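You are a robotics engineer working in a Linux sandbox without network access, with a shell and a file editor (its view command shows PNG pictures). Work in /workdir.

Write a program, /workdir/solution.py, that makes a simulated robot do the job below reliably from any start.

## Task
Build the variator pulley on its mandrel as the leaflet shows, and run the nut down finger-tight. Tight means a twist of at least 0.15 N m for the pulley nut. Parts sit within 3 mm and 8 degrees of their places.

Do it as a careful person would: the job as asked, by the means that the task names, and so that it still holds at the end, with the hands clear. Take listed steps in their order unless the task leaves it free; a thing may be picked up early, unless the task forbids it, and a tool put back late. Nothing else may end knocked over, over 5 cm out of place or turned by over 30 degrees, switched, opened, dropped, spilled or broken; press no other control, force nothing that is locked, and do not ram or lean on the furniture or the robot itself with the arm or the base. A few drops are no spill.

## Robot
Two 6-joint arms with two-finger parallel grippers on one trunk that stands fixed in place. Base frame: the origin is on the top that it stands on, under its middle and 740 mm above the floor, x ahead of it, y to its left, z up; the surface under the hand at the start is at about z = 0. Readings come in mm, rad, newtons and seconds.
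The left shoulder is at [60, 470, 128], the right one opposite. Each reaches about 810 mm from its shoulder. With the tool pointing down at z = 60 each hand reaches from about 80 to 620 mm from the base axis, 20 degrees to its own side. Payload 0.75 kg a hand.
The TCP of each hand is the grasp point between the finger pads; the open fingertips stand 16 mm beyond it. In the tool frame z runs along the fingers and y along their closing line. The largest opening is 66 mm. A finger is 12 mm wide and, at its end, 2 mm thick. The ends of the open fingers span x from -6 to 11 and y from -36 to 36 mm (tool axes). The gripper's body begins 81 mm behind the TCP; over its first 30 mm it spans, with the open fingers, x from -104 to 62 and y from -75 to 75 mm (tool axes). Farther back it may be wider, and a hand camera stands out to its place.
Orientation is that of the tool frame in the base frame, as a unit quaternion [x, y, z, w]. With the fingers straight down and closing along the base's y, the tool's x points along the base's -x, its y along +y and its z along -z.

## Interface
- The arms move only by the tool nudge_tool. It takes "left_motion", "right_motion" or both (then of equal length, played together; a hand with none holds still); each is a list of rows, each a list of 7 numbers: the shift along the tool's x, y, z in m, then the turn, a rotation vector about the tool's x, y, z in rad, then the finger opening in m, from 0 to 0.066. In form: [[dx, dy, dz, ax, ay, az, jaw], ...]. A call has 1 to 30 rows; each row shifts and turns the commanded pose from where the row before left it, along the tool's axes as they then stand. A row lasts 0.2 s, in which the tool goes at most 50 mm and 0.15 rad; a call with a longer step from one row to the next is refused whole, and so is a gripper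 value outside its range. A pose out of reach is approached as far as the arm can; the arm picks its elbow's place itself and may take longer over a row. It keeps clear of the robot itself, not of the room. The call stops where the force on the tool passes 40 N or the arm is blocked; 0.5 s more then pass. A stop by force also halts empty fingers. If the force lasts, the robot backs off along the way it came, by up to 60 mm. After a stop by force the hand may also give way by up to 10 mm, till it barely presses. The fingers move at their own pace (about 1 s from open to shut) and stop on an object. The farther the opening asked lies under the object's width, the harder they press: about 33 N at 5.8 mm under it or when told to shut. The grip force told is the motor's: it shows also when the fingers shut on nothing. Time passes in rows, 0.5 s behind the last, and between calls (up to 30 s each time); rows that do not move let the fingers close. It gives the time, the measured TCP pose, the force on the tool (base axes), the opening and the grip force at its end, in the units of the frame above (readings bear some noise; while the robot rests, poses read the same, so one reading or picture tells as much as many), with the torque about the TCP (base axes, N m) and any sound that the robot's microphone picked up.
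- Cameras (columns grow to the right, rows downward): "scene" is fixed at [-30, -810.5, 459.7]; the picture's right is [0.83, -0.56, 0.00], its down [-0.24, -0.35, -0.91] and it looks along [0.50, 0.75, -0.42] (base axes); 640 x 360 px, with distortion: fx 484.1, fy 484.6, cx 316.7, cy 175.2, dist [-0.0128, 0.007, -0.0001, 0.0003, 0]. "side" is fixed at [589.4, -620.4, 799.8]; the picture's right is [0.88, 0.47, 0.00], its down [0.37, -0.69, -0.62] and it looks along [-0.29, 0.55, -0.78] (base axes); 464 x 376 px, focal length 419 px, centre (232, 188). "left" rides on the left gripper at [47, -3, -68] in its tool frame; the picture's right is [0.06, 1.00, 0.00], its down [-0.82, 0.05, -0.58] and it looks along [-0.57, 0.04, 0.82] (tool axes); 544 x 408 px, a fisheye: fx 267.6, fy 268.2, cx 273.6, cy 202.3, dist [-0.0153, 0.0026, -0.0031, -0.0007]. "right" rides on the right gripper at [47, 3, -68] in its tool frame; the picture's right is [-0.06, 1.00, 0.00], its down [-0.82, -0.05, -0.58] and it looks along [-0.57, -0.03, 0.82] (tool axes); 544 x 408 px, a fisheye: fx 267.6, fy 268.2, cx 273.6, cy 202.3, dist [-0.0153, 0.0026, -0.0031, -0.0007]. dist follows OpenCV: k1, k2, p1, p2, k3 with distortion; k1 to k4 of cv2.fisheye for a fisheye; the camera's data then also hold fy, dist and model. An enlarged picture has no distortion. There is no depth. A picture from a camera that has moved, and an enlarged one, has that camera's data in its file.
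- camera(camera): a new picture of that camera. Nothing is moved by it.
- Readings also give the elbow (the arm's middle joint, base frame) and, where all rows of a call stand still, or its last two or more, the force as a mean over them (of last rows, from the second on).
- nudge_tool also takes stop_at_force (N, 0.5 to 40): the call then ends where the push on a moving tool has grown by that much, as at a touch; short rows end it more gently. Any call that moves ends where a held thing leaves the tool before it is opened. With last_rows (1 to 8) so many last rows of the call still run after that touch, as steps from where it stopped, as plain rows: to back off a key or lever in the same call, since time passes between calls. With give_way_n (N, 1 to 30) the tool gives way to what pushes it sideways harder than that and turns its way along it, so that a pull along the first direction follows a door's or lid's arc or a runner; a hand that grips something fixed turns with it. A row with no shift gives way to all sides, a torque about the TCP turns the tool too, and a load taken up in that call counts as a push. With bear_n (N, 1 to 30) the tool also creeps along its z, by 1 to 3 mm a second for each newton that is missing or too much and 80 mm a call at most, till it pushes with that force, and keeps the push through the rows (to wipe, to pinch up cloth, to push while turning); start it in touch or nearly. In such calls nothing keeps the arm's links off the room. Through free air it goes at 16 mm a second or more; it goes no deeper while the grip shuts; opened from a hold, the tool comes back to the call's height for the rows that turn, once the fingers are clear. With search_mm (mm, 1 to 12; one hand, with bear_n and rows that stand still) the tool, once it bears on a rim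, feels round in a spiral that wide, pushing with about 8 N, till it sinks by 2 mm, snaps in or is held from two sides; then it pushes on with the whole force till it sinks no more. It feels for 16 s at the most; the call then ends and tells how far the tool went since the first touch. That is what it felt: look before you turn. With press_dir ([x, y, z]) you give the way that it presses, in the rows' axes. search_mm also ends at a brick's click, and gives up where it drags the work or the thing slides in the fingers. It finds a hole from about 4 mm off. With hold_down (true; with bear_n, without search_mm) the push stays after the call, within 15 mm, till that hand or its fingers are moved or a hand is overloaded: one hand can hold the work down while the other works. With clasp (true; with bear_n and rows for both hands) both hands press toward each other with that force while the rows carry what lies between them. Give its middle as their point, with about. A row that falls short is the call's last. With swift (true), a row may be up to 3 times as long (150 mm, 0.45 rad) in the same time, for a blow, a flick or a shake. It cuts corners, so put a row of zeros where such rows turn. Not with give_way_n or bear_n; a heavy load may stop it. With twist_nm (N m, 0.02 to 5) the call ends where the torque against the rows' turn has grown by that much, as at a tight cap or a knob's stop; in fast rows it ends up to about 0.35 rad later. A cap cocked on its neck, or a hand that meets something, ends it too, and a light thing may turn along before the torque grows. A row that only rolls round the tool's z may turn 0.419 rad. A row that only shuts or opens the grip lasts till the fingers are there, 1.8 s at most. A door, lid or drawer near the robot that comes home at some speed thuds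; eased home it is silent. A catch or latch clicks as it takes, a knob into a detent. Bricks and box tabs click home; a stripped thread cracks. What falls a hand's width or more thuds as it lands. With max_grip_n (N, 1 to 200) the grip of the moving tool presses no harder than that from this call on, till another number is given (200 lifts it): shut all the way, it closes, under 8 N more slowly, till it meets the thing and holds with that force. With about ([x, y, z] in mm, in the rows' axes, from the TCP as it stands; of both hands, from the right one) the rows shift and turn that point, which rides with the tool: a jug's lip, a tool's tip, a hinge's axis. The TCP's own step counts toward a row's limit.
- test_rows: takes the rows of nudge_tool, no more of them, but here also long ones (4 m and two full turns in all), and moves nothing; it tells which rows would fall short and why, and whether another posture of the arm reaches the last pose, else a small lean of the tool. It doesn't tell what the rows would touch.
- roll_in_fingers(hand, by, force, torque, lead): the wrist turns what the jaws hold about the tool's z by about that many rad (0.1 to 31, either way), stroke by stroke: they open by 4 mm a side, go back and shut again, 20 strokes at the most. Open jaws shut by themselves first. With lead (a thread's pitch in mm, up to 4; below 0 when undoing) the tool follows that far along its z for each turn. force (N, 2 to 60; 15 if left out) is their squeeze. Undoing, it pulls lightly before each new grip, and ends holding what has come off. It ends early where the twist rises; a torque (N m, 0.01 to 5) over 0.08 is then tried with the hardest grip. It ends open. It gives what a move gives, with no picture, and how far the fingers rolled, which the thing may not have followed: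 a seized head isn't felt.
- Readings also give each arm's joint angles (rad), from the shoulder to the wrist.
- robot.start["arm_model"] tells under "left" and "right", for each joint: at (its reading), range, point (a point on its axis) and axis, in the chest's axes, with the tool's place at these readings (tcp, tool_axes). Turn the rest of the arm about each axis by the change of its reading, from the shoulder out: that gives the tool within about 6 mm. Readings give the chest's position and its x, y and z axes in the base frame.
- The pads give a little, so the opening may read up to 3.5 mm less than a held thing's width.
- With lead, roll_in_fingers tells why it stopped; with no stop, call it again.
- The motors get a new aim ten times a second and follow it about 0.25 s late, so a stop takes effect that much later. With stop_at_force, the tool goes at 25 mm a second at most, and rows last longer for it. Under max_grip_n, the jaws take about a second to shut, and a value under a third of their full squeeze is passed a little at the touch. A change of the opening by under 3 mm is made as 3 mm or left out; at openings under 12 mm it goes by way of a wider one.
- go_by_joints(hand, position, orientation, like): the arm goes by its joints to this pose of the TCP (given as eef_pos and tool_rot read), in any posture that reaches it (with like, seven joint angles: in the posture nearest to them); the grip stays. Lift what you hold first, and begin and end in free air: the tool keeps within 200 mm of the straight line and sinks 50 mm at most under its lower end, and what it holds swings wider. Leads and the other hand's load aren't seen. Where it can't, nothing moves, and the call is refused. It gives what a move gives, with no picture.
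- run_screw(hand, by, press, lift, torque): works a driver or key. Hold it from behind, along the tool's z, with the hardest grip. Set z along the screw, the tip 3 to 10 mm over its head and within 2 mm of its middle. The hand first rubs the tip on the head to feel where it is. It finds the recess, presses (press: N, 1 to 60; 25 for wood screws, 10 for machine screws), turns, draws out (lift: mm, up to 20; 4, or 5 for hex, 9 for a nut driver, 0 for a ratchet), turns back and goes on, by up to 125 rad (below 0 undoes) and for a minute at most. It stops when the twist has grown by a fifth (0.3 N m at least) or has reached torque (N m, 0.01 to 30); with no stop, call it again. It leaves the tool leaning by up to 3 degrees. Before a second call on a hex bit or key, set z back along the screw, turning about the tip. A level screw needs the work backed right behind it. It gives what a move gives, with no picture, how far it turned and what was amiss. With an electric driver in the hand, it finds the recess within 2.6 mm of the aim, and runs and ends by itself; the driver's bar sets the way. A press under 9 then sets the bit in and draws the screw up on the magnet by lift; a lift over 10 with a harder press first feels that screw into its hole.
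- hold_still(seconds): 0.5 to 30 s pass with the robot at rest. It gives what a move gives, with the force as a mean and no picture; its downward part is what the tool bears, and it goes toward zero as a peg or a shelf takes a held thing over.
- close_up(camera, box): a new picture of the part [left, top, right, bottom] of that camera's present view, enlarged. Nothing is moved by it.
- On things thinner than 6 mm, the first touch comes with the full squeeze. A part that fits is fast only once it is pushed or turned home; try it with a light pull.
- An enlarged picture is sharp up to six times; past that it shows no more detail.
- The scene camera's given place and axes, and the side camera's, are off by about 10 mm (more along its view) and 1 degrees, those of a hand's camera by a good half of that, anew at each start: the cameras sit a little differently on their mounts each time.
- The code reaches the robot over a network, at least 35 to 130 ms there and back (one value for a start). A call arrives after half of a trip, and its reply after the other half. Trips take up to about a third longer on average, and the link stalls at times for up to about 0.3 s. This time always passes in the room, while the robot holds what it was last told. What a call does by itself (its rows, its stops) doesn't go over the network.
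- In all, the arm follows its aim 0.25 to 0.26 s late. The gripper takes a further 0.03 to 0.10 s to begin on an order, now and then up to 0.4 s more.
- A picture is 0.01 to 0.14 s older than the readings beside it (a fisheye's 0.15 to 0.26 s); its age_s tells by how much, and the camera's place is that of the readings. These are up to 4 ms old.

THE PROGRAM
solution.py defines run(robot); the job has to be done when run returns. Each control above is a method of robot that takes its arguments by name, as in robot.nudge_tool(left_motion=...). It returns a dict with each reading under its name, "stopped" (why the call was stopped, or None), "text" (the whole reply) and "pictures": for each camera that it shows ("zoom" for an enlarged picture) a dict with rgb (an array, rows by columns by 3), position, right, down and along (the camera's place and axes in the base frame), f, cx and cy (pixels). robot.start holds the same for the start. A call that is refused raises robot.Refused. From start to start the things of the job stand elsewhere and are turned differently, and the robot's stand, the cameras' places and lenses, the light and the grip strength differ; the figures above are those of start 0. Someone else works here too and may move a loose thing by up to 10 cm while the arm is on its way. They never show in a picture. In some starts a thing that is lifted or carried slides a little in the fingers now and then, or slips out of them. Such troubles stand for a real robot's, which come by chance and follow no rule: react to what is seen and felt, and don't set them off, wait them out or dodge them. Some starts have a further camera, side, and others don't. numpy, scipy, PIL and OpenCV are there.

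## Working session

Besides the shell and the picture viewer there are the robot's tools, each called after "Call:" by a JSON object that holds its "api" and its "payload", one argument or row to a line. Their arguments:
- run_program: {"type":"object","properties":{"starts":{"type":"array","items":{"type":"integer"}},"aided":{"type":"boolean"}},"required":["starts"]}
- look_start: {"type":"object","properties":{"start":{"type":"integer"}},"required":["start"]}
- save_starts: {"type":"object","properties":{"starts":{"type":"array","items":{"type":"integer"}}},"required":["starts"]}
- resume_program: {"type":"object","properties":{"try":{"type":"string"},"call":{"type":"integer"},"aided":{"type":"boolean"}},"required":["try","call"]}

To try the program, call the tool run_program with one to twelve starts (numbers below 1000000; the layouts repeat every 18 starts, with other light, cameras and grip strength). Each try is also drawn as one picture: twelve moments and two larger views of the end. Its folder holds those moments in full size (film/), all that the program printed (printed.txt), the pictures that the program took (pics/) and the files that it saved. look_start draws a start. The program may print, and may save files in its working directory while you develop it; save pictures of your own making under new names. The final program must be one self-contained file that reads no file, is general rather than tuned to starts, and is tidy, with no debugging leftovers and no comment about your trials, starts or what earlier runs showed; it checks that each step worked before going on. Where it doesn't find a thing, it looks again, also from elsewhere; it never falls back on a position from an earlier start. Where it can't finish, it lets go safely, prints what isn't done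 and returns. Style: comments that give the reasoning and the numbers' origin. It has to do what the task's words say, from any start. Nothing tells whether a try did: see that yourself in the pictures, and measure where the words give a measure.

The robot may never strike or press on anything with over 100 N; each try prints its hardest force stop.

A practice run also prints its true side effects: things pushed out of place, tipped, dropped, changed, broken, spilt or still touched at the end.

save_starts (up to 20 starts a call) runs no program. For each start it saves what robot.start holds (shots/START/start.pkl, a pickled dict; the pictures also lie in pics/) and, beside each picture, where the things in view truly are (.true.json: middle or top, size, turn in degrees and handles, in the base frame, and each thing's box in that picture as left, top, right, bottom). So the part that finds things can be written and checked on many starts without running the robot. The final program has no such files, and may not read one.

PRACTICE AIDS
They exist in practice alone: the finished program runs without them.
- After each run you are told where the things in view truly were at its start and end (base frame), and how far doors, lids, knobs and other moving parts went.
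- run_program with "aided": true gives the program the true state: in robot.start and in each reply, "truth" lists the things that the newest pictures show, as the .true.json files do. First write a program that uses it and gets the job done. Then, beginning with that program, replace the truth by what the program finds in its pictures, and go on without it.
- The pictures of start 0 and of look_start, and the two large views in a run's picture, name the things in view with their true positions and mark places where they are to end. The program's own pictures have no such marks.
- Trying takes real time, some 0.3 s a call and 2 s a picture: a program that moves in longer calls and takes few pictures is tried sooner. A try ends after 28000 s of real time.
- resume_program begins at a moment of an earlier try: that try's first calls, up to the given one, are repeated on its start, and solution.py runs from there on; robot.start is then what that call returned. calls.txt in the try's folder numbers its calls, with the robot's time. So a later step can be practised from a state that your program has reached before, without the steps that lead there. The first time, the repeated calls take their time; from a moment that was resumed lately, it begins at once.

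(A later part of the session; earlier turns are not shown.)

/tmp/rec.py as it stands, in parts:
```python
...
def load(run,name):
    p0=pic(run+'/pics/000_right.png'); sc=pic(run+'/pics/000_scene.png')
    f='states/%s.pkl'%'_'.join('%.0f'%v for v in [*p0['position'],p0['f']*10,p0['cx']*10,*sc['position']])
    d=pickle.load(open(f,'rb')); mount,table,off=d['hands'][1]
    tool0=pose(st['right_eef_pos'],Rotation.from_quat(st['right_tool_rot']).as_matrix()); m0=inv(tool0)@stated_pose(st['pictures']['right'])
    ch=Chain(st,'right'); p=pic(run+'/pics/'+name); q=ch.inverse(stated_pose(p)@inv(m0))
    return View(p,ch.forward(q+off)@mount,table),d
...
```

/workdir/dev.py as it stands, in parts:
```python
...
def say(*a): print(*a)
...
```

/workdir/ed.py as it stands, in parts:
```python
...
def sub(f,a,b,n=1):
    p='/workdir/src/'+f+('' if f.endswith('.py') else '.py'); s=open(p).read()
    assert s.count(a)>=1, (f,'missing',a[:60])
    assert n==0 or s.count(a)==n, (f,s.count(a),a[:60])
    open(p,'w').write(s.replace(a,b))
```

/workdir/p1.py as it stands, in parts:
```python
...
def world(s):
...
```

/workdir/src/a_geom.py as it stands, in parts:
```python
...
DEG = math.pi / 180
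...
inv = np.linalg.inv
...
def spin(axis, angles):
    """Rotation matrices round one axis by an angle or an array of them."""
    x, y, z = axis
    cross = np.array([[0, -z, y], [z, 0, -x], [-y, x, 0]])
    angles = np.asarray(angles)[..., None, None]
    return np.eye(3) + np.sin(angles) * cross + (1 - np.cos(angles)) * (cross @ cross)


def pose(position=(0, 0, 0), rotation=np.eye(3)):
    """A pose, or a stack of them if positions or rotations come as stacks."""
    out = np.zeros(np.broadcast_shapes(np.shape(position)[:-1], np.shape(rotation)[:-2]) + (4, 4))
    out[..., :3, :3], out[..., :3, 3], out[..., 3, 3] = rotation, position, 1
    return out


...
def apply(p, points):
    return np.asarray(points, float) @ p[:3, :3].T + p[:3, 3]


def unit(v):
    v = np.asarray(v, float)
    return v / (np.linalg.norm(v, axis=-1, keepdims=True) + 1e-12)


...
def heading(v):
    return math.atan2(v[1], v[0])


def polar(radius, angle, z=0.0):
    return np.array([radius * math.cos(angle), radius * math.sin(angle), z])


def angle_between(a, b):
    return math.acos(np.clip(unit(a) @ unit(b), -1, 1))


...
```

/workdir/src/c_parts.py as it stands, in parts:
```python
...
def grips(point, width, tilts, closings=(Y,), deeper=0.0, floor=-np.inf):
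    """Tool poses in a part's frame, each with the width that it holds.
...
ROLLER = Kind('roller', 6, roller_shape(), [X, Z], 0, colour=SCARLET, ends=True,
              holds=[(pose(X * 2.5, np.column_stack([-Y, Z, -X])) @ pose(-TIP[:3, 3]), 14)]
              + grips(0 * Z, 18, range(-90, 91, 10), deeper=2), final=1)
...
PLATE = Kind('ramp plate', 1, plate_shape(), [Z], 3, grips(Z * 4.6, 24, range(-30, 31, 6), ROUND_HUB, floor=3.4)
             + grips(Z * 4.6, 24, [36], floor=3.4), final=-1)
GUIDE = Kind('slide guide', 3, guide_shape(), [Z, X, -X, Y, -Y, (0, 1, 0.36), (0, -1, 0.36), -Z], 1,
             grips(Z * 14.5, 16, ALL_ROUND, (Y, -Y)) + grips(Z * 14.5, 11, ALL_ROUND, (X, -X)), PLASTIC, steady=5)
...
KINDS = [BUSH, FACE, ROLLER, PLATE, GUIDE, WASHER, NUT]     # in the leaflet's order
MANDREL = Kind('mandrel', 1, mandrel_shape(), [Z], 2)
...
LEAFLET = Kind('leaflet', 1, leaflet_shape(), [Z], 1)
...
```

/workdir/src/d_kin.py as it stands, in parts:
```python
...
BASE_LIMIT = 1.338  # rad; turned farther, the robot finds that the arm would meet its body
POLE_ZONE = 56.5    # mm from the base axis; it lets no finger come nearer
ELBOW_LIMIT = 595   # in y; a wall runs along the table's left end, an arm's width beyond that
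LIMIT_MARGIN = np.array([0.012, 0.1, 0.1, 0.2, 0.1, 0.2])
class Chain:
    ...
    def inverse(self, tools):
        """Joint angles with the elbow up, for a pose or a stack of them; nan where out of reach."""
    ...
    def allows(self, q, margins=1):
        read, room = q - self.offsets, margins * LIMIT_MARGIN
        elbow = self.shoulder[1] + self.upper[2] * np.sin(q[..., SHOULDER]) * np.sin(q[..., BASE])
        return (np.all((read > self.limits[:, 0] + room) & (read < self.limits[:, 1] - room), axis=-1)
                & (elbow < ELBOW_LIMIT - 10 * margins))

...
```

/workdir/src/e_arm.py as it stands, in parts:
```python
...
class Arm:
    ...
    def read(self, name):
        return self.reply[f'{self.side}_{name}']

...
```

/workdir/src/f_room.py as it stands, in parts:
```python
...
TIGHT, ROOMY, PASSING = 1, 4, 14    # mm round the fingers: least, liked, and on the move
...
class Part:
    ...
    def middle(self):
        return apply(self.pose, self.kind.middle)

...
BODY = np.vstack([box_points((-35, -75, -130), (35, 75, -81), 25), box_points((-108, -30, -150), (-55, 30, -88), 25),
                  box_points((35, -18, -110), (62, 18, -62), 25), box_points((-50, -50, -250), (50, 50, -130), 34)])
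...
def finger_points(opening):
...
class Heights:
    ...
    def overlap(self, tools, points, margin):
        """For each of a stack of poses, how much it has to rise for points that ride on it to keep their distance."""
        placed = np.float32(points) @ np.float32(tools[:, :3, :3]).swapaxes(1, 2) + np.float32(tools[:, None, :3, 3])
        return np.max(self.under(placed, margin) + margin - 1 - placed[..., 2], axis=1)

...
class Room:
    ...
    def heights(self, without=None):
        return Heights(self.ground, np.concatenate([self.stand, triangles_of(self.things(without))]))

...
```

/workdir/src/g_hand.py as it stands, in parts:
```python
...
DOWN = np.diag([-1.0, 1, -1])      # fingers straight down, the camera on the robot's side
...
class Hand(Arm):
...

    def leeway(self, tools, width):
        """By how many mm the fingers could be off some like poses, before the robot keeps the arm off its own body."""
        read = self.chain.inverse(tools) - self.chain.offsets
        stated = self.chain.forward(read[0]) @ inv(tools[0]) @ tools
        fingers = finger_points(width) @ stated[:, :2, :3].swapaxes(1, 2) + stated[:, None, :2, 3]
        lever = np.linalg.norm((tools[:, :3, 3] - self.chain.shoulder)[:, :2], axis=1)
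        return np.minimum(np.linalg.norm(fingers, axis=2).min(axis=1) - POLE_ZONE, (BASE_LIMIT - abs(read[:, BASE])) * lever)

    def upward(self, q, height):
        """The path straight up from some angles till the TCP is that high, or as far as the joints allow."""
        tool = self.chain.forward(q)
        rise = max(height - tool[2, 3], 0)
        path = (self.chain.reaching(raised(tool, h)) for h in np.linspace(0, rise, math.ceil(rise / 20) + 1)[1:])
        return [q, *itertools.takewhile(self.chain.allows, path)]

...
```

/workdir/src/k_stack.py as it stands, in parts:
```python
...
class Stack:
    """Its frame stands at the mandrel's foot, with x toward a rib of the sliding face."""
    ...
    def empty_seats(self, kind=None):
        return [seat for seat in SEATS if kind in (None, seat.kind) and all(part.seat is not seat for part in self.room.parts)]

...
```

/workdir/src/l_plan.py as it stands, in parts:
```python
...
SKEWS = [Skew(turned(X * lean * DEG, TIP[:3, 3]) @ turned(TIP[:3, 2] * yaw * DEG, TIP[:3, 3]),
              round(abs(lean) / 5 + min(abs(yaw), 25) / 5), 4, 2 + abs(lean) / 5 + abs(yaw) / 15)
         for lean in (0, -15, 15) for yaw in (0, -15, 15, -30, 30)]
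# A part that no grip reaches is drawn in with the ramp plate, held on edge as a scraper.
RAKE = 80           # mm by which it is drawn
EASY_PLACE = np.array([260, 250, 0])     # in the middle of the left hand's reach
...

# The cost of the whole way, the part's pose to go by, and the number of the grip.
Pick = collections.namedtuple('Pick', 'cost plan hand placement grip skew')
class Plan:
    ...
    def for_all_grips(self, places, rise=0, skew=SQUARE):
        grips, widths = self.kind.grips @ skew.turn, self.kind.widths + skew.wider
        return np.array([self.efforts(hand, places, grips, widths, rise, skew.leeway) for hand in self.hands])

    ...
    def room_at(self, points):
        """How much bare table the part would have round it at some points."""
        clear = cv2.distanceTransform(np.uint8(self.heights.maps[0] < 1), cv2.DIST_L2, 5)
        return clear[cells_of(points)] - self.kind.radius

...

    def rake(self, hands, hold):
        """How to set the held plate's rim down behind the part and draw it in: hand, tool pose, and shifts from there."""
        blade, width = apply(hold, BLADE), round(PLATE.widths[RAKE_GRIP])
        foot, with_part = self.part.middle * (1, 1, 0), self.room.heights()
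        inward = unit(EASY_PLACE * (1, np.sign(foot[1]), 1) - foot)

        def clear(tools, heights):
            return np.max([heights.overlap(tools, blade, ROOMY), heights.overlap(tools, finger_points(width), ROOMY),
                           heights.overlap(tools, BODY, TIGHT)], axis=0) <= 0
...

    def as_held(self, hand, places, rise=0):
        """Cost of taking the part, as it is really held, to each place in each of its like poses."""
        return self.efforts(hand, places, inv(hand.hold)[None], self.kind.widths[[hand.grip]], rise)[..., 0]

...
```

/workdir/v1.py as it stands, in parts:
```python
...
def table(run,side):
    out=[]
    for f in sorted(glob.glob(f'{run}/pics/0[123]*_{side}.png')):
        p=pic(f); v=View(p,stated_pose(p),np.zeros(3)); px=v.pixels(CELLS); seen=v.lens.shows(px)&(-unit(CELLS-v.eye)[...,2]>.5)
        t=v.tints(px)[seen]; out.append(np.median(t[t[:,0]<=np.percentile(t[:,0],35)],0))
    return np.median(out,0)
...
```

Call:
{"api": "run_program", "payload": {
  "starts": [7]
}}

```text
start 7: the program ran to its end; ended at 7 s after 24 calls; force stops 0; side effects: none; picture: runs/046_start7/film.png
truly, at the start (base frame, mm): steel bush middle [332.0, 207.0, 17.0], turned -57.0 degrees; sliding pulley face middle [208.0, 309.0, 19.0], turned 175.0 degrees; ramp plate middle [377.0, 472.0, 5.0], turned 92.0 degrees; roller weight middle [141.0, -70.0, 17.0], turned -90.0 degrees; roller weight middle [141.0, -115.0, 17.0], turned -90.0 degrees; roller weight middle [141.0, -160.0, 17.0], turned -90.0 degrees; roller weight middle [179.0, -70.0, 17.0], turned -90.0 degrees; roller weight middle [179.0, -115.0, 17.0], turned -90.0 degrees; roller weight middle [179.0, -160.0, 17.0], turned -90.0 degrees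; slide guide middle [106.0, 79.0, 10.0], turned 28.0 degrees; slide guide middle [346.0, -212.0, 10.0], turned 96.0 degrees; slide guide middle [-45.0, -60.0, 10.0], turned 108.0 degrees; thick washer middle [267.0, -194.0, 18.0], turned -90.0 degrees; pulley nut middle [327.0, -40.0, 7.0], turned -60.0 degrees; leaflet middle [471.0, 30.0, 133.0], turned -89.0 degrees
truly, at the end (base frame, mm): steel bush middle [332.0, 207.0, 17.0], turned -57.0 degrees; sliding pulley face middle [208.0, 309.0, 19.0], turned 175.0 degrees; ramp plate middle [377.0, 472.0, 5.0], turned 92.0 degrees; roller weight middle [141.0, -70.0, 17.0], turned -90.0 degrees; roller weight middle [141.0, -115.0, 17.0], turned -90.0 degrees; roller weight middle [141.0, -160.0, 17.0], turned -90.0 degrees; roller weight middle [179.0, -70.0, 17.0], turned -90.0 degrees; roller weight middle [179.0, -115.0, 17.0], turned -90.0 degrees; roller weight middle [179.0, -160.0, 17.0], turned -90.0 degrees; slide guide middle [106.0, 79.0, 10.0], turned 28.0 degrees; slide guide middle [346.0, -212.0, 10.0], turned 96.0 degrees; slide guide middle [-45.0, -60.0, 10.0], turned 108.0 degrees; thick washer middle [267.0, -194.0, 18.0], turned -90.0 degrees; pulley nut middle [327.0, -40.0, 7.0], turned -60.0 degrees; leaflet middle [471.0, 30.0, 133.0], turned -89.0 degrees
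```

```bash
cd /workdir && cat runs/046_*/out.txt | cut -c1-330
```

```text
200 20 0 [-0.231  2.594  0.     0.778  0.   ] base 1.37 1.41 2.29 | (row 6: the arm would meet the robot's body; short by 7.0 mm and 0.035 rad; no clear posture reaches the last pose from here)
200 60 0 [-0.35   2.525  0.     0.967  0.   ] base 1.37 1.41 2.29 | (row 6: the arm would meet the robot's body; short by 7.0 mm and 0.035 rad; no clear posture reaches the last pose from here)
200 60 45 [-0.876  3.027  0.     0.205  0.   ] base 0.90 1.10 2.29 | (row 1: the arm would meet the robot's body; short by 10.0 mm and 0.07 rad; no clear posture reaches the last pose from here)
200 120 0 [-0.467  2.387  0.     1.221  0.   ] base 1.37 1.41 2.29 | (row 6: the arm would meet the robot's body; short by 7.0 mm and 0.035 rad; no clear posture reaches the last pose from here)
200 120 45 [-1.071  2.852  0.     0.575  0.   ] base 1.37 1.41 2.29 | (row 6: the arm would meet the robot's body; short by 8.0 mm and 0.035 rad; no clear posture reaches the last pose from here; it does with the tool turned by [0.105, 0.436, 0.262] rad about the base axes)
200 250 0 [-0.523  1.986  0.     1.679  0.   ] base 1.37 1.41 2.29 | (row 6: the arm would meet the robot's body; short by 7.0 mm and 0.035 rad; no clear posture reaches the last pose from here)
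200 250 45 [-1.067  2.414  0.     1.008  0.   ] base 1.37 1.41 2.29 | (row 6: the arm would meet the robot's body; short by 8.0 mm and 0.035 rad; no clear posture reaches the last pose from here; it does with the tool turned by [0.105, 0.436, 0.262] rad about the base axes)
200 250 80 [-1.449  2.814  0.     0.38   0.   ] base 0.90 1.10 2.29 | (row 1: the arm would meet the robot's body; short by 23.0 mm and 0.349 rad; no clear posture reaches the last pose from here; it does with the tool turned by [-0.157, -0.105, 0.175] rad about the base axes)
280 20 0 [0.012 2.322 0.    0.808 0.   ] base 1.37 1.41 2.29 | (row 6: the arm would meet the robot's body; short by 8.0 mm and 0.035 rad; no clear posture reaches the last pose from here)
280 60 0 [-0.084  2.265  0.     0.96   0.   ] base 1.37 1.41 2.29 | (row 6: the arm would meet the robot's body; short by 8.0 mm and 0.035 rad; no clear posture reaches the last pose from here)
280 120 0 [-0.188  2.148  0.     1.181  0.   ] base 1.37 1.41 2.29 | (row 6: the arm would meet the robot's body; short by 8.0 mm and 0.035 rad; no clear posture reaches the last pose from here)
280 120 45 [-0.61   2.691  0.     0.275  0.   ] base 1.37 1.41 2.29 | (row 6: the arm would meet the robot's body; short by 10.0 mm and 0.035 rad; no clear posture reaches the last pose from here)
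280 250 0 [-0.26   1.775  0.     1.627  0.   ] base 1.37 1.41 2.29 | (row 6: the arm would meet the robot's body; short by 8.0 mm and 0.035 rad; no clear posture reaches the last pose from here)
280 250 45 [-0.752  2.31   0.     0.797  0.   ] base 1.37 1.41 2.29 | (row 6: the arm would meet the robot's body; short by 10.0 mm and 0.035 rad; no clear posture reaches the last pose from here)
360 20 0 [0.227 2.017 0.    0.898 0.   ] base 1.37 1.41 2.29 | (row 6: the arm would meet the robot's body; short by 11.0 mm and 0.035 rad; no clear posture reaches the last pose from here)
360 60 0 [0.15  1.967 0.    1.025 0.   ] base 1.37 1.41 2.29 | (row 6: the arm would meet the robot's body; short by 11.0 mm and 0.035 rad; no clear posture reaches the last pose from here)
360 120 0 [0.063 1.86  0.    1.218 0.   ] base 1.37 1.41 2.29 | (row 6: the arm would meet the robot's body; short by 11.0 mm and 0.035 rad; no clear posture reaches the last pose from here)
360 120 45 [-0.287  2.465  0.     0.178  0.   ] base 1.37 1.41 2.29 | (row 6: the arm would meet the robot's body; short by 11.0 mm and 0.035 rad; no clear posture reaches the last pose from here)
360 250 0 [0.004 1.493 0.    1.645 0.   ] base 1.37 1.41 2.29 | (row 6: the arm would meet the robot's body; short by 11.0 mm and 0.035 rad; no clear posture reaches the last pose from here)
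360 250 45 [-0.459  2.137  0.     0.679  0.   ] base 1.37 1.41 2.29 | (row 6: the arm would meet the robot's body; short by 11.0 mm and 0.035 rad; no clear posture reaches the last pose from here)
```

```bash
cd /workdir && for s in 7 25 43 61; do echo == $s; grep -v "\[k" runs/044_start$s/out.txt | cut -c1-200 | head -22; done; sed -n 95,168p src/c_parts.py; ls states
```

```text
== 7
survey [array([ 342.832, -211.45 ,    9.96 ]), array([99.861, 79.798, 10.747]), array([-50.063, -60.55 ,  10.589])] [ 0.489  0.416 -0.433 -1.044  1.389  2.787]
GUIDE [-50.063 -60.55   10.589] [0.006 0.001 1.   ] inf
  margin -1.1383040043495316
rake right [-50.063 -60.55   10.589] at [-43.641 -63.453  20.589] lean 70.0000000000417 az 152.0 [ 19.666 -54.032   0.   ] [ 1.334  0.453  2.224  1.658  1.119 -2.694] [1.158]
   creep 21.9 11.20
   creep 10.1 1.11
   creep 4.0 0.56
   creep 0.1 1.41
   sink -1.5 [-0.116  0.24   0.874] [-0.6, -6.0, 4.2]
   sink -3.0 [0.28  2.379 0.58 ] [-0.2, -5.7, 7.2]
   wiggle [ 17.334 -50.109  -2.833] [-1.1, 7.5, -1.4]
examine [-46. -68.   0.] 24 [('slide guide', 0.78, 130), ('slide guide', 0.78, 130), ('slide guide', 0.78, 130)]
GUIDE [-47.691 -65.795   5.998] [ 1.     0.002 -0.014] inf
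  margin -1.992315185736164
rake right [-47.691 -65.795   5.998] at [-42.289 -71.767  11.498] lean 64.0000000000559 az 160.0 [ 28.75  -49.796   0.   ] [ 1.337  0.453  2.145  1.443  1.099 -2.584] [0.276]
   creep 23.1 13.44
   creep 10.6 0.36
   creep 4.5 0.30
   creep 2.1 0.83
   sink 0.1 [0.516 1.318 1.635] [0.3, 1.7, 2.7]
   sink -4.9 [0.298 2.245 0.775] [-0.5, -3.8, 11.5]
   wiggle [ 26.808 -45.881  -5.672] [0.5, 7.6, -3.4]
== 25
survey [array([ 341.657, -211.972,    9.742]), array([100.153,  78.546,   9.604]), array([-51.07 , -63.185,   9.279])] [ 0.672  0.294 -0.228 -1.344  1.34   3.584]
GUIDE [-51.07  -63.185   9.279] [-0.008  0.015  1.   ] inf
  margin -1.1016415888800335
rake right [-51.07  -63.185   9.279] at [-46.496 -66.299  19.278] lean 69.00000000004398 az 154.0 [ 28.75  -49.796   0.   ] [ 1.337  0.454  2.206  1.621  1.117 -2.687] [0.441]
   creep 20.3 12.45
   creep 8.8 0.96
   creep 3.4 1.09
   creep 1.1 1.02
   sink -0.9 [0.834 1.963 1.471] [-0.5, -5.7, 6.8]
   sink -2.4 [1.175 3.38  1.48 ] [-0.2, -5.3, 8.7]
   wiggle [ 25.336 -47.822  -3.636] [-1.5, 7.7, -1.7]
examine [-46. -68.   0.] 26 [('slide guide', 0.79, 117), ('slide guide', 0.79, 117), ('slide guide', 0.79, 117)]
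GUIDE [-50.54  -67.162   4.959] [ 1.     0.017 -0.012] inf
  margin -4.122595125136771
rake right [-50.54  -67.162   4.959] at [-43.141 -70.366  10.458] lean 64.0000000000559 az 160.0 [ 28.75  -49.796   0.   ] [ 1.338  0.461  2.136  1.451  1.098 -2.598] [-1.854]
   creep 21.5 13.23
   creep 9.1 2.21
   creep 3.4 1.74
   creep 1.0 1.43
   sink -1.0 [1.552 0.994 1.587] [-1.7, -6.0, 4.4]
  REACH [ 1.338  0.472  2.118  1.458  1.096 -2.607] [('right hand out of reach, approached as far as the arm can', "row 1 (row 1: the arm would meet the robot's body; short by 3.0 mm and 0.0 rad)")]
SETBACK the right hand was stopped: out of reach
== 43
survey [array([ 343.161, -212.058,    9.828]), array([102.025,  79.207,  10.528]), array([-49.164, -60.988,  10.906])] [ 0.435  0.375 -0.411 -1.102  1.414  2.826]
GUIDE [-49.164 -60.988  10.906] [0.008 0.005 1.   ] inf
  margin -0.7634417798777388
rake right [-49.164 -60.988  10.906] at [-44.068 -63.283  20.906] lean 70.0000000000417 az 152.0 [ 19.666 -54.032   0.   ] [ 1.336  0.453  2.224  1.66   1.118 -2.694] [0.784]
   creep 22.0 10.52
   creep 12.2 0.61
   creep 4.7 0.27
   creep 2.0 1.66
   creep -0.2 0.67
   sink -1.5 [0.93  1.996 0.462] [-1.1, -5.4, 7.1]
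   wiggle [ 18.059 -51.447  -3.016] [-1.0, 8.4, -0.1]
examine [-44. -70.   0.] 24 [('slide guide', 0.75, 118), ('slide guide', 0.75, 118), ('slide guide', 0.69, 86)]
GUIDE [-45.678 -68.225   6.527] [ 1.     0.003 -0.02 ] inf
  margin 1.2630966251848754
rake right [-45.678 -68.225   6.527] at [-40.914 -73.459  12.026] lean 65.00000000005343 az 160.0 [ 28.75  -49.796   0.   ] [ 1.328  0.459  2.151  1.451  1.117 -2.603] [3.005]
   creep 21.0 13.81
   creep 10.6 1.22
   creep 4.9 0.42
   creep 1.3 1.09
   creep 0.9 1.60
   sink -1.1 [0.742 1.481 0.706] [-1.7, -5.9, 6.3]
   sink -5.0 [1.201 3.93  0.375] [-0.9, -5.4, 10.9]
== 61
survey [array([100.214,  79.259,  10.455]), array([ 342.388, -212.135,    9.513]), array([-49.31 , -60.738,  10.581])] [ 0.432  0.381 -0.346 -1.041  1.332  2.64 ]
GUIDE [-49.31  -60.738  10.581] [0.007 0.003 1.   ] inf
  margin -1.0446303550487464
rake right [-49.31  -60.738  10.581] at [-45.577 -64.882  20.581] lean 70.0000000000417 az 154.0 [ 19.666 -54.032   0.   ] [ 1.334  0.463  2.203  1.621  1.136 -2.679] [0.522]
   creep 20.6 10.07
   creep 8.2 1.76
   creep 3.5 0.99
   sink 1.5 [0.567 1.076 2.253] [-2.6, -6.4, 3.3]
   sink -1.5 [0.402 1.067 0.702] [-0.8, -5.4, 6.9]
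   wiggle [ 17.47  -51.81   -2.144] [-0.3, 7.6, -1.0]
examine [-44. -66.   0.] 24 [('slide guide', 0.8, 119), ('slide guide', 0.8, 119), ('slide guide', 0.8, 119)]
GUIDE [-47.512 -63.456   5.713] [ 1.     0.006 -0.015] inf
  margin -4.851817220078079
rake right [-47.512 -63.456   5.713] at [-40.138 -66.722  11.213] lean 64.0000000000559 az 158.0 [ 28.75  -49.796   0.   ] [ 1.338  0.454  2.148  1.473  1.082 -2.584] [-2.583]
   creep 22.4 11.54
   creep 11.4 0.99
   creep 4.9 0.19
   creep 2.6 0.31
   sink 0.6 [ 0.048 -0.177  2.506] [-0.2, -5.8, 2.9]
  REACH [ 1.334  0.474  2.131  1.488  1.084 -2.6  ] [('right hand out of reach, approached as far as the arm can', "row 1 (row 1: the arm would meet the robot's body; short by 4.0 mm and 0.0 rad)")]
SETBACK the right hand was stopped: out of reach
examine [-44. -66.   0.] 22 [('slide guide', 0.8, 120), ('slide guide', 0.8, 120), ('slide guide', 0.8, 120)]
        shape.add(pad, turned(Z * (30 + i * 60) * DEG))
    return shape.circle(12, PLATE_HEIGHT, 0.7).circle(7.15, PLATE_HEIGHT, 0.5).circle(12, thick)


def roller_shape():
    """A roller, with its origin in its middle."""
    shape = Shape().lathe([(0, -7), (8.2, -7), (9, -6.2), (9, 6.2), (8.2, 7), (0, 7)], 20).flanks(9, -6, 6, 0.35)
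    for end in (-1, 1):
        shape.circle(9, end * 6.2, 0.7).circle(8.2, end * 7, 0.7).circle(6.6, end * 7.1).circle(3, end * 7.1)
    return shape


def guide_shape():
    """A slide guide: a head 11 x 16 on two legs, with the slot for the rib open toward x."""
    shape = Shape().box((-5.5, -8, 13), (5.5, 8, 20)).box((-5.5, -8, 10), (-1.5, 8, 13))
    shape.box((-5.5, -5.1, 1.9), (-1.5, 5.1, 10)).box((-5.5, -4.1, 0), (-1.5, 4.1, 1.9))
    shape.outline(rectangle(-5.5, 5.5, -8, 8, 20), 0.5)
    edges = [((-5.5, -4.1, 0), (-5.5, 4.1, 0)), ((-1.5, -8, 20), (-1.5, 8, 20))]     # a seam shows on its top
    for s in (-1, 1):
        shape.box((-1.5, s * 2.28, 10), (5.5, s * 8, 13)).box((-1.5, s * 2.28, 1.9), (5.5, s * 5.1, 10))
        edges += [((-5.5, s * 8, 10), (5.5, s * 8, 10)), ((-5.5, s * 4.1, 0), (5.5, s * 4.1, 0)),
                  ((5.5, s * 2.28, 1.9), (5.5, s * 2.28, 13)), ((5.5, s * 2.28, 13), (5.5, 0, 13))]
        for x in (-5.5, 5.5):
            edges += [((x, s * 8, 10), (x, s * 8, 20)), ((x, s * 8, 10), (x, s * 5.1, 10)),
                      ((x, s * 5.1, 10), (x, s * 5.1, 1.9)), ((x, s * 5.1, 1.9), (x, s * 4.1, 0))]
    for a, b in edges:
        shape.line(a, b, 0.5)
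    return shape


def washer_shape():
    h = WASHER_HEIGHT
    shape = Shape().lathe([(6.35, 0.45), (6.8, 0), (15, 0), (15, h), (6.8, h), (6.35, h - 0.45), (6.35, 0.45)])
    for side, bore in ((0, 0.45), (h, h - 0.45)):
        shape.circle(15, side, 0.6).circle(6.8, side, 1.5).circle(6.35, bore, 0.6)
    return shape


def nut_shape():
    """The flange nut, with corners on x and flats 19 mm apart across y."""
    shape = Shape().lathe([(6.14, 14), (6.14, 0), (12.5, 0), (12.5, 2.1), (9.5, 2.1)])
    shape.block(hexagon(10.95, 2.1), hexagon(10.95, 13.9)).outline(hexagon(10.6, 14), 0.5)
    for corner in hexagon(10.95, 0):
        shape.line(corner + Z * 2.1, corner + Z * 13.5, 0.7)
    shape.outline(hexagon(10.95, 2.1)).circle(12.5, 2.1, 0.7).circle(12.5, 0, 0.7)
    return shape.circle(6.14, 14, 0.5).circle(6.14, 0, 0.5)


def tray_shape():
    """The narrow tray: a board with three pockets, and a bar with a peg that is meant for the washer."""
    shape = Shape()
    boxes = [((-25, -107.5, 0), (25, 107.5, TRAY_Z), 3), ((-16, BAR_Y - 4, TRAY_Z), (16, BAR_Y + 4, 16), 1)]
    for y in (-14, 28, 70):
        boxes.append(((-8.8, y - 9.3, TRAY_Z), (8.8, y + 9.3, 12.3), 1))
        shape.outline(rectangle(-6.35, 6.35, y - 6.85, y + 6.85, 12.3))
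    for low, high, step in boxes:
        shape.box(low, high)
        for z in (low[2], high[2]):
            shape.outline(rectangle(low[0], high[0], low[1], high[1], z), step)
    for side in (-1, 1):
        shape.add(bolt_shape(TRAY_Z), upright((side * 18, -side * 100.5, 0), 90 * DEG))
    return shape.add(Shape().lathe([(5.2, 16), (5.2, 18.4), (0, 18.4)]).circle(5.2, 18.4), pose(Y * BAR_Y))


def leaflet_shape():
    """The leaflet: an A3 sheet that leans back on a prop, with its origin in the middle of its foot."""
    shape = Shape()
    for low in np.arange(0, 1, 0.04):
        shape.block(rectangle(145 * low + 0.5, 193, -211, 211, 267 * low),
                    rectangle(145 * (low + 0.04) + 0.5, 193, -211, 211, 267 * (low + 0.04)))
    return shape.outline(np.array([(0, -211, 0), (0, 211, 0), (145, 211, 267), (145, -211, 267)]), 6)


def finger_ring(opening, side, back):
229_-83_346_2676_2736_-144_1_1044.pkl
232_-79_358_2676_2736_-339_-310_811.pkl
292_-100_323_2676_2736_-108_-120_1025.pkl
294_-94_323_2676_2736_-144_-47_1034.pkl
```

```bash
cd /workdir && cat src/j_lookout.py; cat p1.py | head -60; cat ed.py
```

```text
# --------------------------------------------------------------------------
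# Finding the things, and finding them again.
# --------------------------------------------------------------------------

# Where the hands chart the table from (x, and how far they lean back): high enough to clear the leaflet.
STATIONS = ((340, -18), (320, 0), (190, 0), (110, 22))
LEAST_COLOUR = 0.4      # share of a part that shows its colour, for all its highlights and a roller's brass ends
LARGE, SMALL = (FACE, PLATE), (BUSH, GUIDE, WASHER, NUT)


def shows_colour(view, kind, placement, hiding):
    """Whether a loose part has its colour. A guide may show mostly shaded sides, which look like the table."""
    return view.coloured(kind, placement, hiding) > LEAST_COLOUR * (0.25 if kind is GUIDE else 1)


class Lookout:
    def __init__(self, hands, room):
        self.hands, self.room = hands, room

    def chart_table(self, y=220):
        charts = []
        for hand in self.hands:
            for x, lean in STATIONS:
                with contextlib.suppress(Setback):
                    hand.travel(pose((x, np.sign(hand.chain.shoulder[1]) * y, 290), spin(Y, lean * DEG) @ DOWN))
                    charts.append(Chart(hand))
            hand.table = np.median([chart.view.table for chart in charts if chart.hand is hand] or [hand.table], axis=0)
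        return charts

    def survey(self):
        """Calibrate the hands, and learn where the mandrel, the leaflet, the trays and the parts are."""
        for hand in self.hands:
            hand.park()
            hand.find_fingers()
        for y in (220, 150, 290):
            charts = self.chart_table(y)
            if charts and self.find_fixtures(charts):
                return self.sweep(charts)
        raise Setback('the mandrel was not found')

    def find_fixtures(self, charts):
        room, rough = self.room, []
        for hand in self.hands:     # until they are calibrated, the two hands' charts don't agree
            own = [chart for chart in charts if chart.hand is hand] or charts
            leaflet = self.find_leaflet(own)
            blue = mosaic(own, triangles_of([leaflet] if leaflet else [])) == BLUE
            rough.append((*find_pattern(blue, base_pattern, np.arange(-90, 90, 5) * DEG), leaflet, hand))
        score, place, room.leaflet, first = max(rough, key=lambda r: r[0])
        say('rough', [(round(float(r[0]), 2), r[1][:2, 3]) for r in rough])  # DBG
        if score < 0.15:
            return False
        room.mandrel = Part(MANDREL, place)
        room.ground = ground_heights(mosaic(charts, triangles_of(room.things())), room.mandrel)
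        calibration = Calibration(self.hands, room.mandrel)
        if not (calibration.run(first) and calibration.run(first.other)):
            return False
        for chart in charts:
            chart.lay_flat()
        room.leaflet = self.find_leaflet(charts)
        colours = mosaic(charts, triangles_of(room.things()))
        room.ground = ground_heights(colours, room.mandrel)
        self.find_tray(colours)
        return True

    def find_tray(self, colours):
        """The fingers have to fit between what stands on the narrow tray, so see which way round it lies."""
        score, place = find_pattern(np.isin(colours, (WOOD, BRASS)), tray_pattern, np.arange(-90, 90, 3) * DEG)
        sides = []
        for _ in range(3 if score > 0.5 else 0):
            with contextlib.suppress(Setback):
                view = self.visit(place[:3, 3], 220, 25, sides).look(place[:3, 3], 105)
                sides.append(unit(place[:3, 3] - view.eye))
                best, other = best_fits(view, TRAY, [place, place @ turned(Z * math.pi)], [8, 8, 2, 1, 1, 3], 10)
                say('tray', round(score, 2), best[1:], other[1:], best.pose[:3, 3] - self.room.mandrel.pose[:3, 3], heading(best.pose[:, 0]) / DEG)  # DBG
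                keep('tray', view, [(TRAY.shape, best.pose)])  # DBG
                if best.match > 0.5 and best.support > other.support + 20:
                    return self.room.add_tray(upright(best.pose[:3, 3] * (1, 1, 0), heading(best.pose[:, 0])))

    @staticmethod
    def find_leaflet(charts):
        score, place = find_pattern(mosaic(charts) == WHITE, foot_pattern, np.arange(-42, 43, 3) * DEG)
        if score < 0.4:
            return None
        fit = fit_edges([Sight(chart.view, LEAFLET.shape) for chart in charts], place, [15, 15, 1, 0.3, 0.3, 3],
                        reaches=(16, 10, 6, 4))
        return Part(LEAFLET, upright(fit.pose[:3, 3] * (1, 1, 0), heading(fit.pose[:, 0])))

    def missing(self):
        return [kind for kind in KINDS if sum(part.kind is kind for part in self.room.parts) < kind.count]

    def sweep(self, charts):
        """Look closely at what the charts show and the known things don't explain, till no part is missing."""
        room, dismissed = self.room, []
        while self.missing():
            known = np.concatenate([room.stand, triangles_of(room.things())])
            blobs = [blob for chart in charts for blob in chart.blobs(known)
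                     if self.kinds_of(blob) and room.ground_at(blob.place) < 100
                     and all(norm(blob.place - other.place) > 0.4 * min(blob.size, other.size) + 4 for other in dismissed)]
            if not blobs:
                return
            # Large parts first, since their hubs look like small ones.
            blob = min(blobs, key=lambda blob: blob.doubt - 2 * (blob.size > 80) - 0.3 * (blob.colour != GREY))
            if not self.examine(blob.place, blob.size, self.kinds_of(blob)):
                dismissed.append(blob)

    def kinds_of(self, blob):
        kinds = {RED: (ROLLER,), BRASS: (WASHER,)}.get(blob.colour, LARGE * (blob.size > 56) + SMALL * (blob.size < 80))
        return [kind for kind in kinds if kind in self.missing()]

    def visit(self, point, distance, slant, unlike=()):
        """Take the hand that does it best to where it sees a point at about that slant, from a new side."""
        for farther in (0, 35, 70):
            options = []
            for hand in self.hands:
                tools, cost, sights = hand.viewpoints(point, distance + farther)
                cost = cost + ((np.arccos(-sights[:, 2]) / DEG - slant) / 10) ** 2 + 2 * hand.parked
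                cost += sum(4 * np.exp(6 * (sights @ earlier - 1)) for earlier in unlike)
                cost += 0.2 * np.nan_to_num(np.abs(hand.chain.inverse(tools) - hand.q)).max(axis=1)
                options += [(cost[i], hand, tools[i]) for i in np.argsort(cost)[:2] if cost[i] < np.inf]
            for _, hand, tool in sorted(options, key=lambda option: option[0]):
                with contextlib.suppress(Setback):
                    hand.travel(tool)
                    return hand
        raise Setback('the place cannot be seen')

    def examine(self, place, size, kinds):
        """Find out which part lies at a place, and how. A close call is looked at again from another side."""
        room, sides, seen, best = self.room, [], [], None
        place = place * (1, 1, 0) + Z * room.ground_at(place)
        for _ in range(3):
            try:
                hand = self.visit(place + Z * 10, 170 if size < 60 else 210, 30, sides)
            except Setback:
                break
            view = hand.look(place + Z * 10, max(size / 2, *(kind.radius for kind in kinds)) + 20)
            sides.append(unit(place - view.eye))
            found = self.identify(view, place, kinds)
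            say('examine', place, size, [(kind.name, round(fit.match, 2), round(fit.support)) for fit, kind in found[:3]])  # DBG
            if not found or found[0][0].match < 0.5:
                break
            fit, kind = found[0]
            rivals = [f.support for f, k in found if k is not kind or kind.mismatch(f.pose, fit.pose)[1] > 25]
            lead = fit.support - max(rivals, default=0)
            if fit.match > 0.6 and fit.support > 65:
                part = Part(kind, fit.pose)
                # From one side, a bolt at a tray's corner can pass for a guide.
                sure = fit.match > 0.7 or any(other.kind is kind and norm(other.middle - part.middle) < 5 for other in seen)
                seen.append(part)
                if sure and (not best or lead > best[0]):
                    best = lead, part
                    if lead > 15:
                        break
        if best:
            room.parts.append(best[1])
        return bool(best)

    def identify(self, view, place, kinds, tilt=2):
        """Fits of these kinds in all ways that they can lie near a place, the best first."""
        near = [thing for thing in self.room.things() if norm(thing.middle - place) < thing.kind.radius + 90]
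        hiding, found = triangles_of(near), []
        for kind in kinds:
            taken = [thing.middle for thing in near if thing.kind is kind or thing in self.room.loose(thing.kind)]
            for up in kind.rests:
                guesses = kind.resting(up, place, 10 * DEG)
                lean = max(tilt, 8 * (kind is WASHER))      # the washer may lie on a pocket's rim
                reach = 20 + 0.3 * kind.radius
                found += [(fit, kind) for fit in best_fits(view, kind, guesses, [reach, reach, 4, lean, lean, 10], reach,
                                                           hiding, keep=3 if len(guesses) > 20 else 2)
                          if all(norm(apply(fit.pose, kind.middle) - middle) > 8 for middle in taken)
                          and shows_colour(view, kind, fit.pose, hiding)]
        return sorted(found, key=lambda f: -f[0].support)

    def find_on(self, view, kind, places):
        """Find a part at one of some places off the table, where it may lie aslant."""
        found = [fit for place in places for fit, _ in self.identify(view, place, [kind], tilt=12)[:1]]
        say('find_on', [(round(fit.match, 2), round(fit.support)) for fit in found])  # DBG
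        best = max(found, key=lambda fit: fit.support, default=None)
        if best and best.match > 0.68 and best.support > 80:
            keep('find_on', view, [(kind.shape, best.pose)])  # DBG
            self.room.parts.append(Part(kind, best.pose))

    def search_round(self, kind, place):
        """Chart the table round a place from high above, twice if need be, to find a missing part."""
        sides = []
        for _ in range(2):
            if kind in self.missing():
                with contextlib.suppress(Setback):
                    hand = self.visit(place * (1, 1, 0), 300, 5, sides)
                    sides.append(unit(place - hand.camera[:3, 3]))
                    self.sweep([Chart(hand)])
from dev import *
import time,sys
NAME={'steel bush':BUSH,'sliding pulley face':FACE,'ramp plate':PLATE,'roller weight':ROLLER,'slide guide':GUIDE,'thick washer':WASHER,'pulley nut':NUT}
class H: pass
def truth(s):
    T={}
    for f in glob.glob(f'shots/{s}/pics/*.true.json'):
        d=json.load(open(f))
        if isinstance(d,dict): d=d.get('things',d)
        for t in d: T[(t['name'],tuple(t['centre']))]=t
    return list(T.values())
def world(s):
    st=pickle.load(open(f'shots/{s}/start.pkl','rb')); hands=[]
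    for side in('left','right'):
        h=H(); h.side=side; h.chain=Chain(st,side); h.failures=[]; h.parked=False; hands.append(h)
    room=Room([h.chain for h in hands]); T=truth(s)
    R=np.array([t['centre'] for t in T if t['name']=='roller weight']); c=np.array([np.median(R[:,0]),R[:,1].mean(),0])
    c=np.round((c-(10,-15,0))/50)*50+(10,-15,0) if s!=0 else np.array([310,-315,0.]); c[0]=(np.round((np.mean(R[:,0])-10)/50))*50+10; m=c+(80,205,0); room.mandrel=Part(MANDREL,upright(m))
    def rect(x0,x1,y0,y1,z): room.ground[int(x0-CORNER[0]):int(x1-CORNER[0]),int(y0-CORNER[1]):int(y1-CORNER[1])]=z
    rect(c[0]-45,c[0]+45,c[1]-78,c[1]+78,8); room.add_tray(upright(m+(27.5,-220,0))); rect(m[0]-65,m[0]+65,m[1]-75,m[1]+75,9.6); rect(620,840,-690,690,600)
    for t in T:
        p=np.array(t['centre'],float); g=p*(1,1,0)+Z*t['foot_top_z'][0]
        if t['name']=='leaflet': room.leaflet=Part(LEAFLET,upright(p*(1,1,0),(t['yaw']+90)*DEG)@pose(-X*96)); continue
        k=NAME[t['name']]
        if k is ROLLER: P=pose(p,spin(Z,AX)@spin(Y,-90*DEG))
        elif t['tilt'] in(90,180): 
            P=k.resting(-Z if t['tilt']==180 else X,g,7)[0]; P=turned(Z*(t['yaw']+90)*DEG,p)@P
        else: P=upright(g,t['yaw']*DEG)
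        room.parts.append(Part(k,P))
    return hands,room
AX=0
if __name__=='__main__':
  for s in map(int,sys.argv[1:]):
    hands,room=world(s); stack=Stack(room); out=[]; t0=time.time(); tm=0
    for seat in SEATS:
        o=seat.kind.name.split()[-1]+':'
        for n in range(5):
            t1=time.time()
            plans=[Plan(hands,room,p,stack.frame@seat.pose,seat.entry) for p in room.loose(seat.kind)]
            G=[p.first_grip(False) for p in plans]
            if min(g[0] for g in G)>STOP_COST: plans=plans[:1] if n==0 else [p for p in plans if p.part is last]; G=[p.first_grip(True) for p in plans]
            if min(g[0] for g in G)>3*STOP_COST: G+=[p.first_grip(True,k) for p in plans for k in SKEWS]
            cost,plan,h,P,g,sk=min(G,key=lambda g:g[0]); last=plan.part; o+='~%.0f'%sk.cost if sk.cost else ''
            if cost==np.inf: o+=' INF'; room.parts.remove(last); break
            k=seat.kind; h.hold=inv(k.grips[g]); h.grip=g; lean=lambda P:'%.0f'%(angle_between((P@k.grips[g])[:3,2],-Z)/DEG)
            D,fin=plan.destination(h,False); o+=f' {h.side[0]}{cost:.0f}[{lean(P)}>{lean(D)}]'; tm=max(tm,time.time()-t1)
            if fin: stack.put(last,seat,seat.pose); break
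            last.pose=D; o+='(%.0f,%.0f)'%tuple(D[:2,3])
        out.append(o)
    print(s,'%.0fs/%.0f'%(time.time()-t0,tm),'  '.join(out),flush=True)
import sys
def sub(f,a,b,n=1):
    p='/workdir/src/'+f+('' if f.endswith('.py') else '.py'); s=open(p).read()
    assert s.count(a)>=1, (f,'missing',a[:60])
    assert n==0 or s.count(a)==n, (f,s.count(a),a[:60])
    open(p,'w').write(s.replace(a,b))
```

```bash
cd /workdir && cp -r src old/src_046 && python3 - <<'EOF'
from ed import sub
import re
sub('d_kin', "POLE_ZONE = 56.5    # mm from the base axis; it lets no finger come nearer\n", "")
s=open('src/g_hand.py').read()
a=s.index("    def leeway(self"); b=s.index("    def upward(")
open('src/g_hand.py','w').write(s[:a]+s[b:])
s=open('src/l_plan.py').read()
a=s.index("    def rake(self"); b=s.index("    def as_held(")
new='''    def is_stranded(self):
        """Whether the part is beyond all grips of both hands."""
        return all(self.for_all_grips(self.part.pose[None], skew=skew).min() == np.inf for skew in SKEWS)

    def scraping(self, hand, hold):
        """Tool poses that set the held plate's rim down behind the part and then draw it in, the way the hand points from."""
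        blade, width = apply(hold, BLADE), round(PLATE.widths[SCRAPER_GRIP])
        foot, with_part = self.part.middle * (1, 1, 0), self.room.heights()
        inward = unit(EASY_PLACE * (1, np.sign(foot[1]), 1) - foot)

        def clear(tools, heights):
            return np.max([heights.overlap(tools, blade, ROOMY), heights.overlap(tools, finger_points(width), ROOMY),
                           heights.overlap(tools, BODY, TIGHT)], axis=0) <= 0

        for place in RIM_PLACES:
            for turn in spin(Z, np.arange(0, 360, 2) * DEG):
                way = pose(np.arange(0, SCRAPE, 2.5)[:, None] * -turn[:, 0])
                if -turn[:, 0] @ inward < 0.5 or self.room_at(foot + way[:, :3, 3]).min() < min(self.room_at(foot) - 4, 10):
                    continue
                turns = turn @ SCRAPER_LEANS
                tools = pose(foot + turn @ place - [t @ blade[np.argmin(blade @ t[2])] for t in turns], turns)
                for tool in tools[hand.chain.allows(hand.chain.inverse(tools), MARG)]:
                    if clear(tool[None], with_part).all() and clear(way @ tool, self.heights).all():
                        say('  scrape', place, tool[:3, 3], 'az %.0f lean %.0f' % (heading(tool[:, 2]) / DEG, angle_between(tool[:3, 2], -Z) / DEG), hand.chain.inverse(tool) - hand.chain.offsets)  # DBG
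                        return way @ tool
        return None

'''
s=s[:a]+new+s[b:]
a=s.index("RAKE = 80"); b=s.index("# The cost of the whole way")
s=s[:a]+'''SCRAPE = 80         # mm by which it is drawn
EASY_PLACE = np.array([260, 250, 0])     # in the middle of the left hand's reach
BLADE = np.array([polar(r, a * DEG) + Z * z for r in range(23, 45, 3) for a in range(0, 360, 4) for z in (0, 4)])
SCRAPER_GRIP = len(PLATE.grips) - 1
SCRAPER_LEANS = spin(Y, -np.arange(50, 86, 2) * DEG) @ DOWN
# Where the rim's lowest point may go, the best first: behind the part, beside it, and just clear of the table.
RIM_PLACES = sorted(itertools.product((28, 24, 20), range(-24, 25, 3), [ROOMY]), key=lambda place: abs(place[1]))
MARG = 1

'''+s[b:]
open('src/l_plan.py','w').write(s)
EOF
cat > /tmp/v7.py <<'EOF'
import sys; sys.path.insert(0,'/workdir')
from p1 import *
import dev; dev.say=print
hands,room=world(7); stack=Stack(room)
K={k.name:k for k in KINDS+[MANDREL,LEAFLET]}
for f in sorted(glob.glob('states/*.pkl'))[:3]:
    d=pickle.load(open(f,'rb')); hands[1].chain.offsets=d['hands'][1][2]; room.ground=d['ground']; room.mandrel,room.leaflet,*room.parts=[Part(K[n],P) for n,P in d['things']]
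    room.parts=[p for p in room.parts if p.kind is not ROLLER]
    g=[p for p in room.parts if p.middle[0]<0][0]; seat=stack.empty_seats(GUIDE)[0]
    for tilt,m in itertools.product((24,30,36),(1,0.5)):
        dev.MARG=m
        t=time.time(); hold=inv(grips(Z*4.6,24,[tilt],floor=3.4)[0][0])
        plan=Plan(hands,room,g,stack.frame@seat.pose,seat.entry)
        print(tilt,m,end=' ')
        w=plan.scraping(hands[1],hold)
        print('   ',w is not None,'%.1fs'%(time.time()-t))
    t=time.time(); print([(p.kind.name,Plan(hands,room,p,stack.frame@seat.pose,seat.entry).is_stranded()) for p in room.parts],time.time()-t)
EOF
cat dev.py | head -20; OMP_NUM_THREADS=1 python3 /tmp/v7.py
```

```text
import glob,json,pickle,os
for _f in sorted(glob.glob('/workdir/src/[a-y]_*.py')): exec(compile(open(_f).read(),_f,'exec'))
from PIL import Image
np.set_printoptions(precision=2,suppress=True,linewidth=200)
def pic(f):
    d=json.load(open(f[:-4]+'.json')); d['rgb']=np.array(Image.open(f).convert('RGB')); return d
def draw(view,items,scale=1,color=(0,255,255),im=None):
    if im is None: im=cv2.resize(view.rgb,None,fx=scale,fy=scale,interpolation=cv2.INTER_CUBIC)
    for shape,T in items:
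        hid=np.concatenate([np.zeros((0,3,3))]+[apply(t,s.triangles) for s,t in items if s is not shape])
        p,t=view.edge_samples(shape,T,hid)
        for u in (view.pixels(p)+.5)*scale-.5:
            cv2.circle(im,(int(round(u[0])),int(round(u[1]))),0 if scale<2 else 1,color,-1)
    return im
def tile(ims,cols,out):
    h=max(i.shape[0] for i in ims);w=max(i.shape[1] for i in ims);rows=-(-len(ims)//cols)
    M=np.zeros((rows*h,cols*w,3),np.uint8)
    for k,i in enumerate(ims): M[k//cols*h:k//cols*h+i.shape[0],k%cols*w:k%cols*w+i.shape[1]]=i
    Image.fromarray(M).save(out)
def shapefit(make,par,free,views,poses,reaches,group=None,verbose=True):
Still running in the background as job /tmp/bash_jobs.1000/cc43a5be2129 (pid 12957).
```

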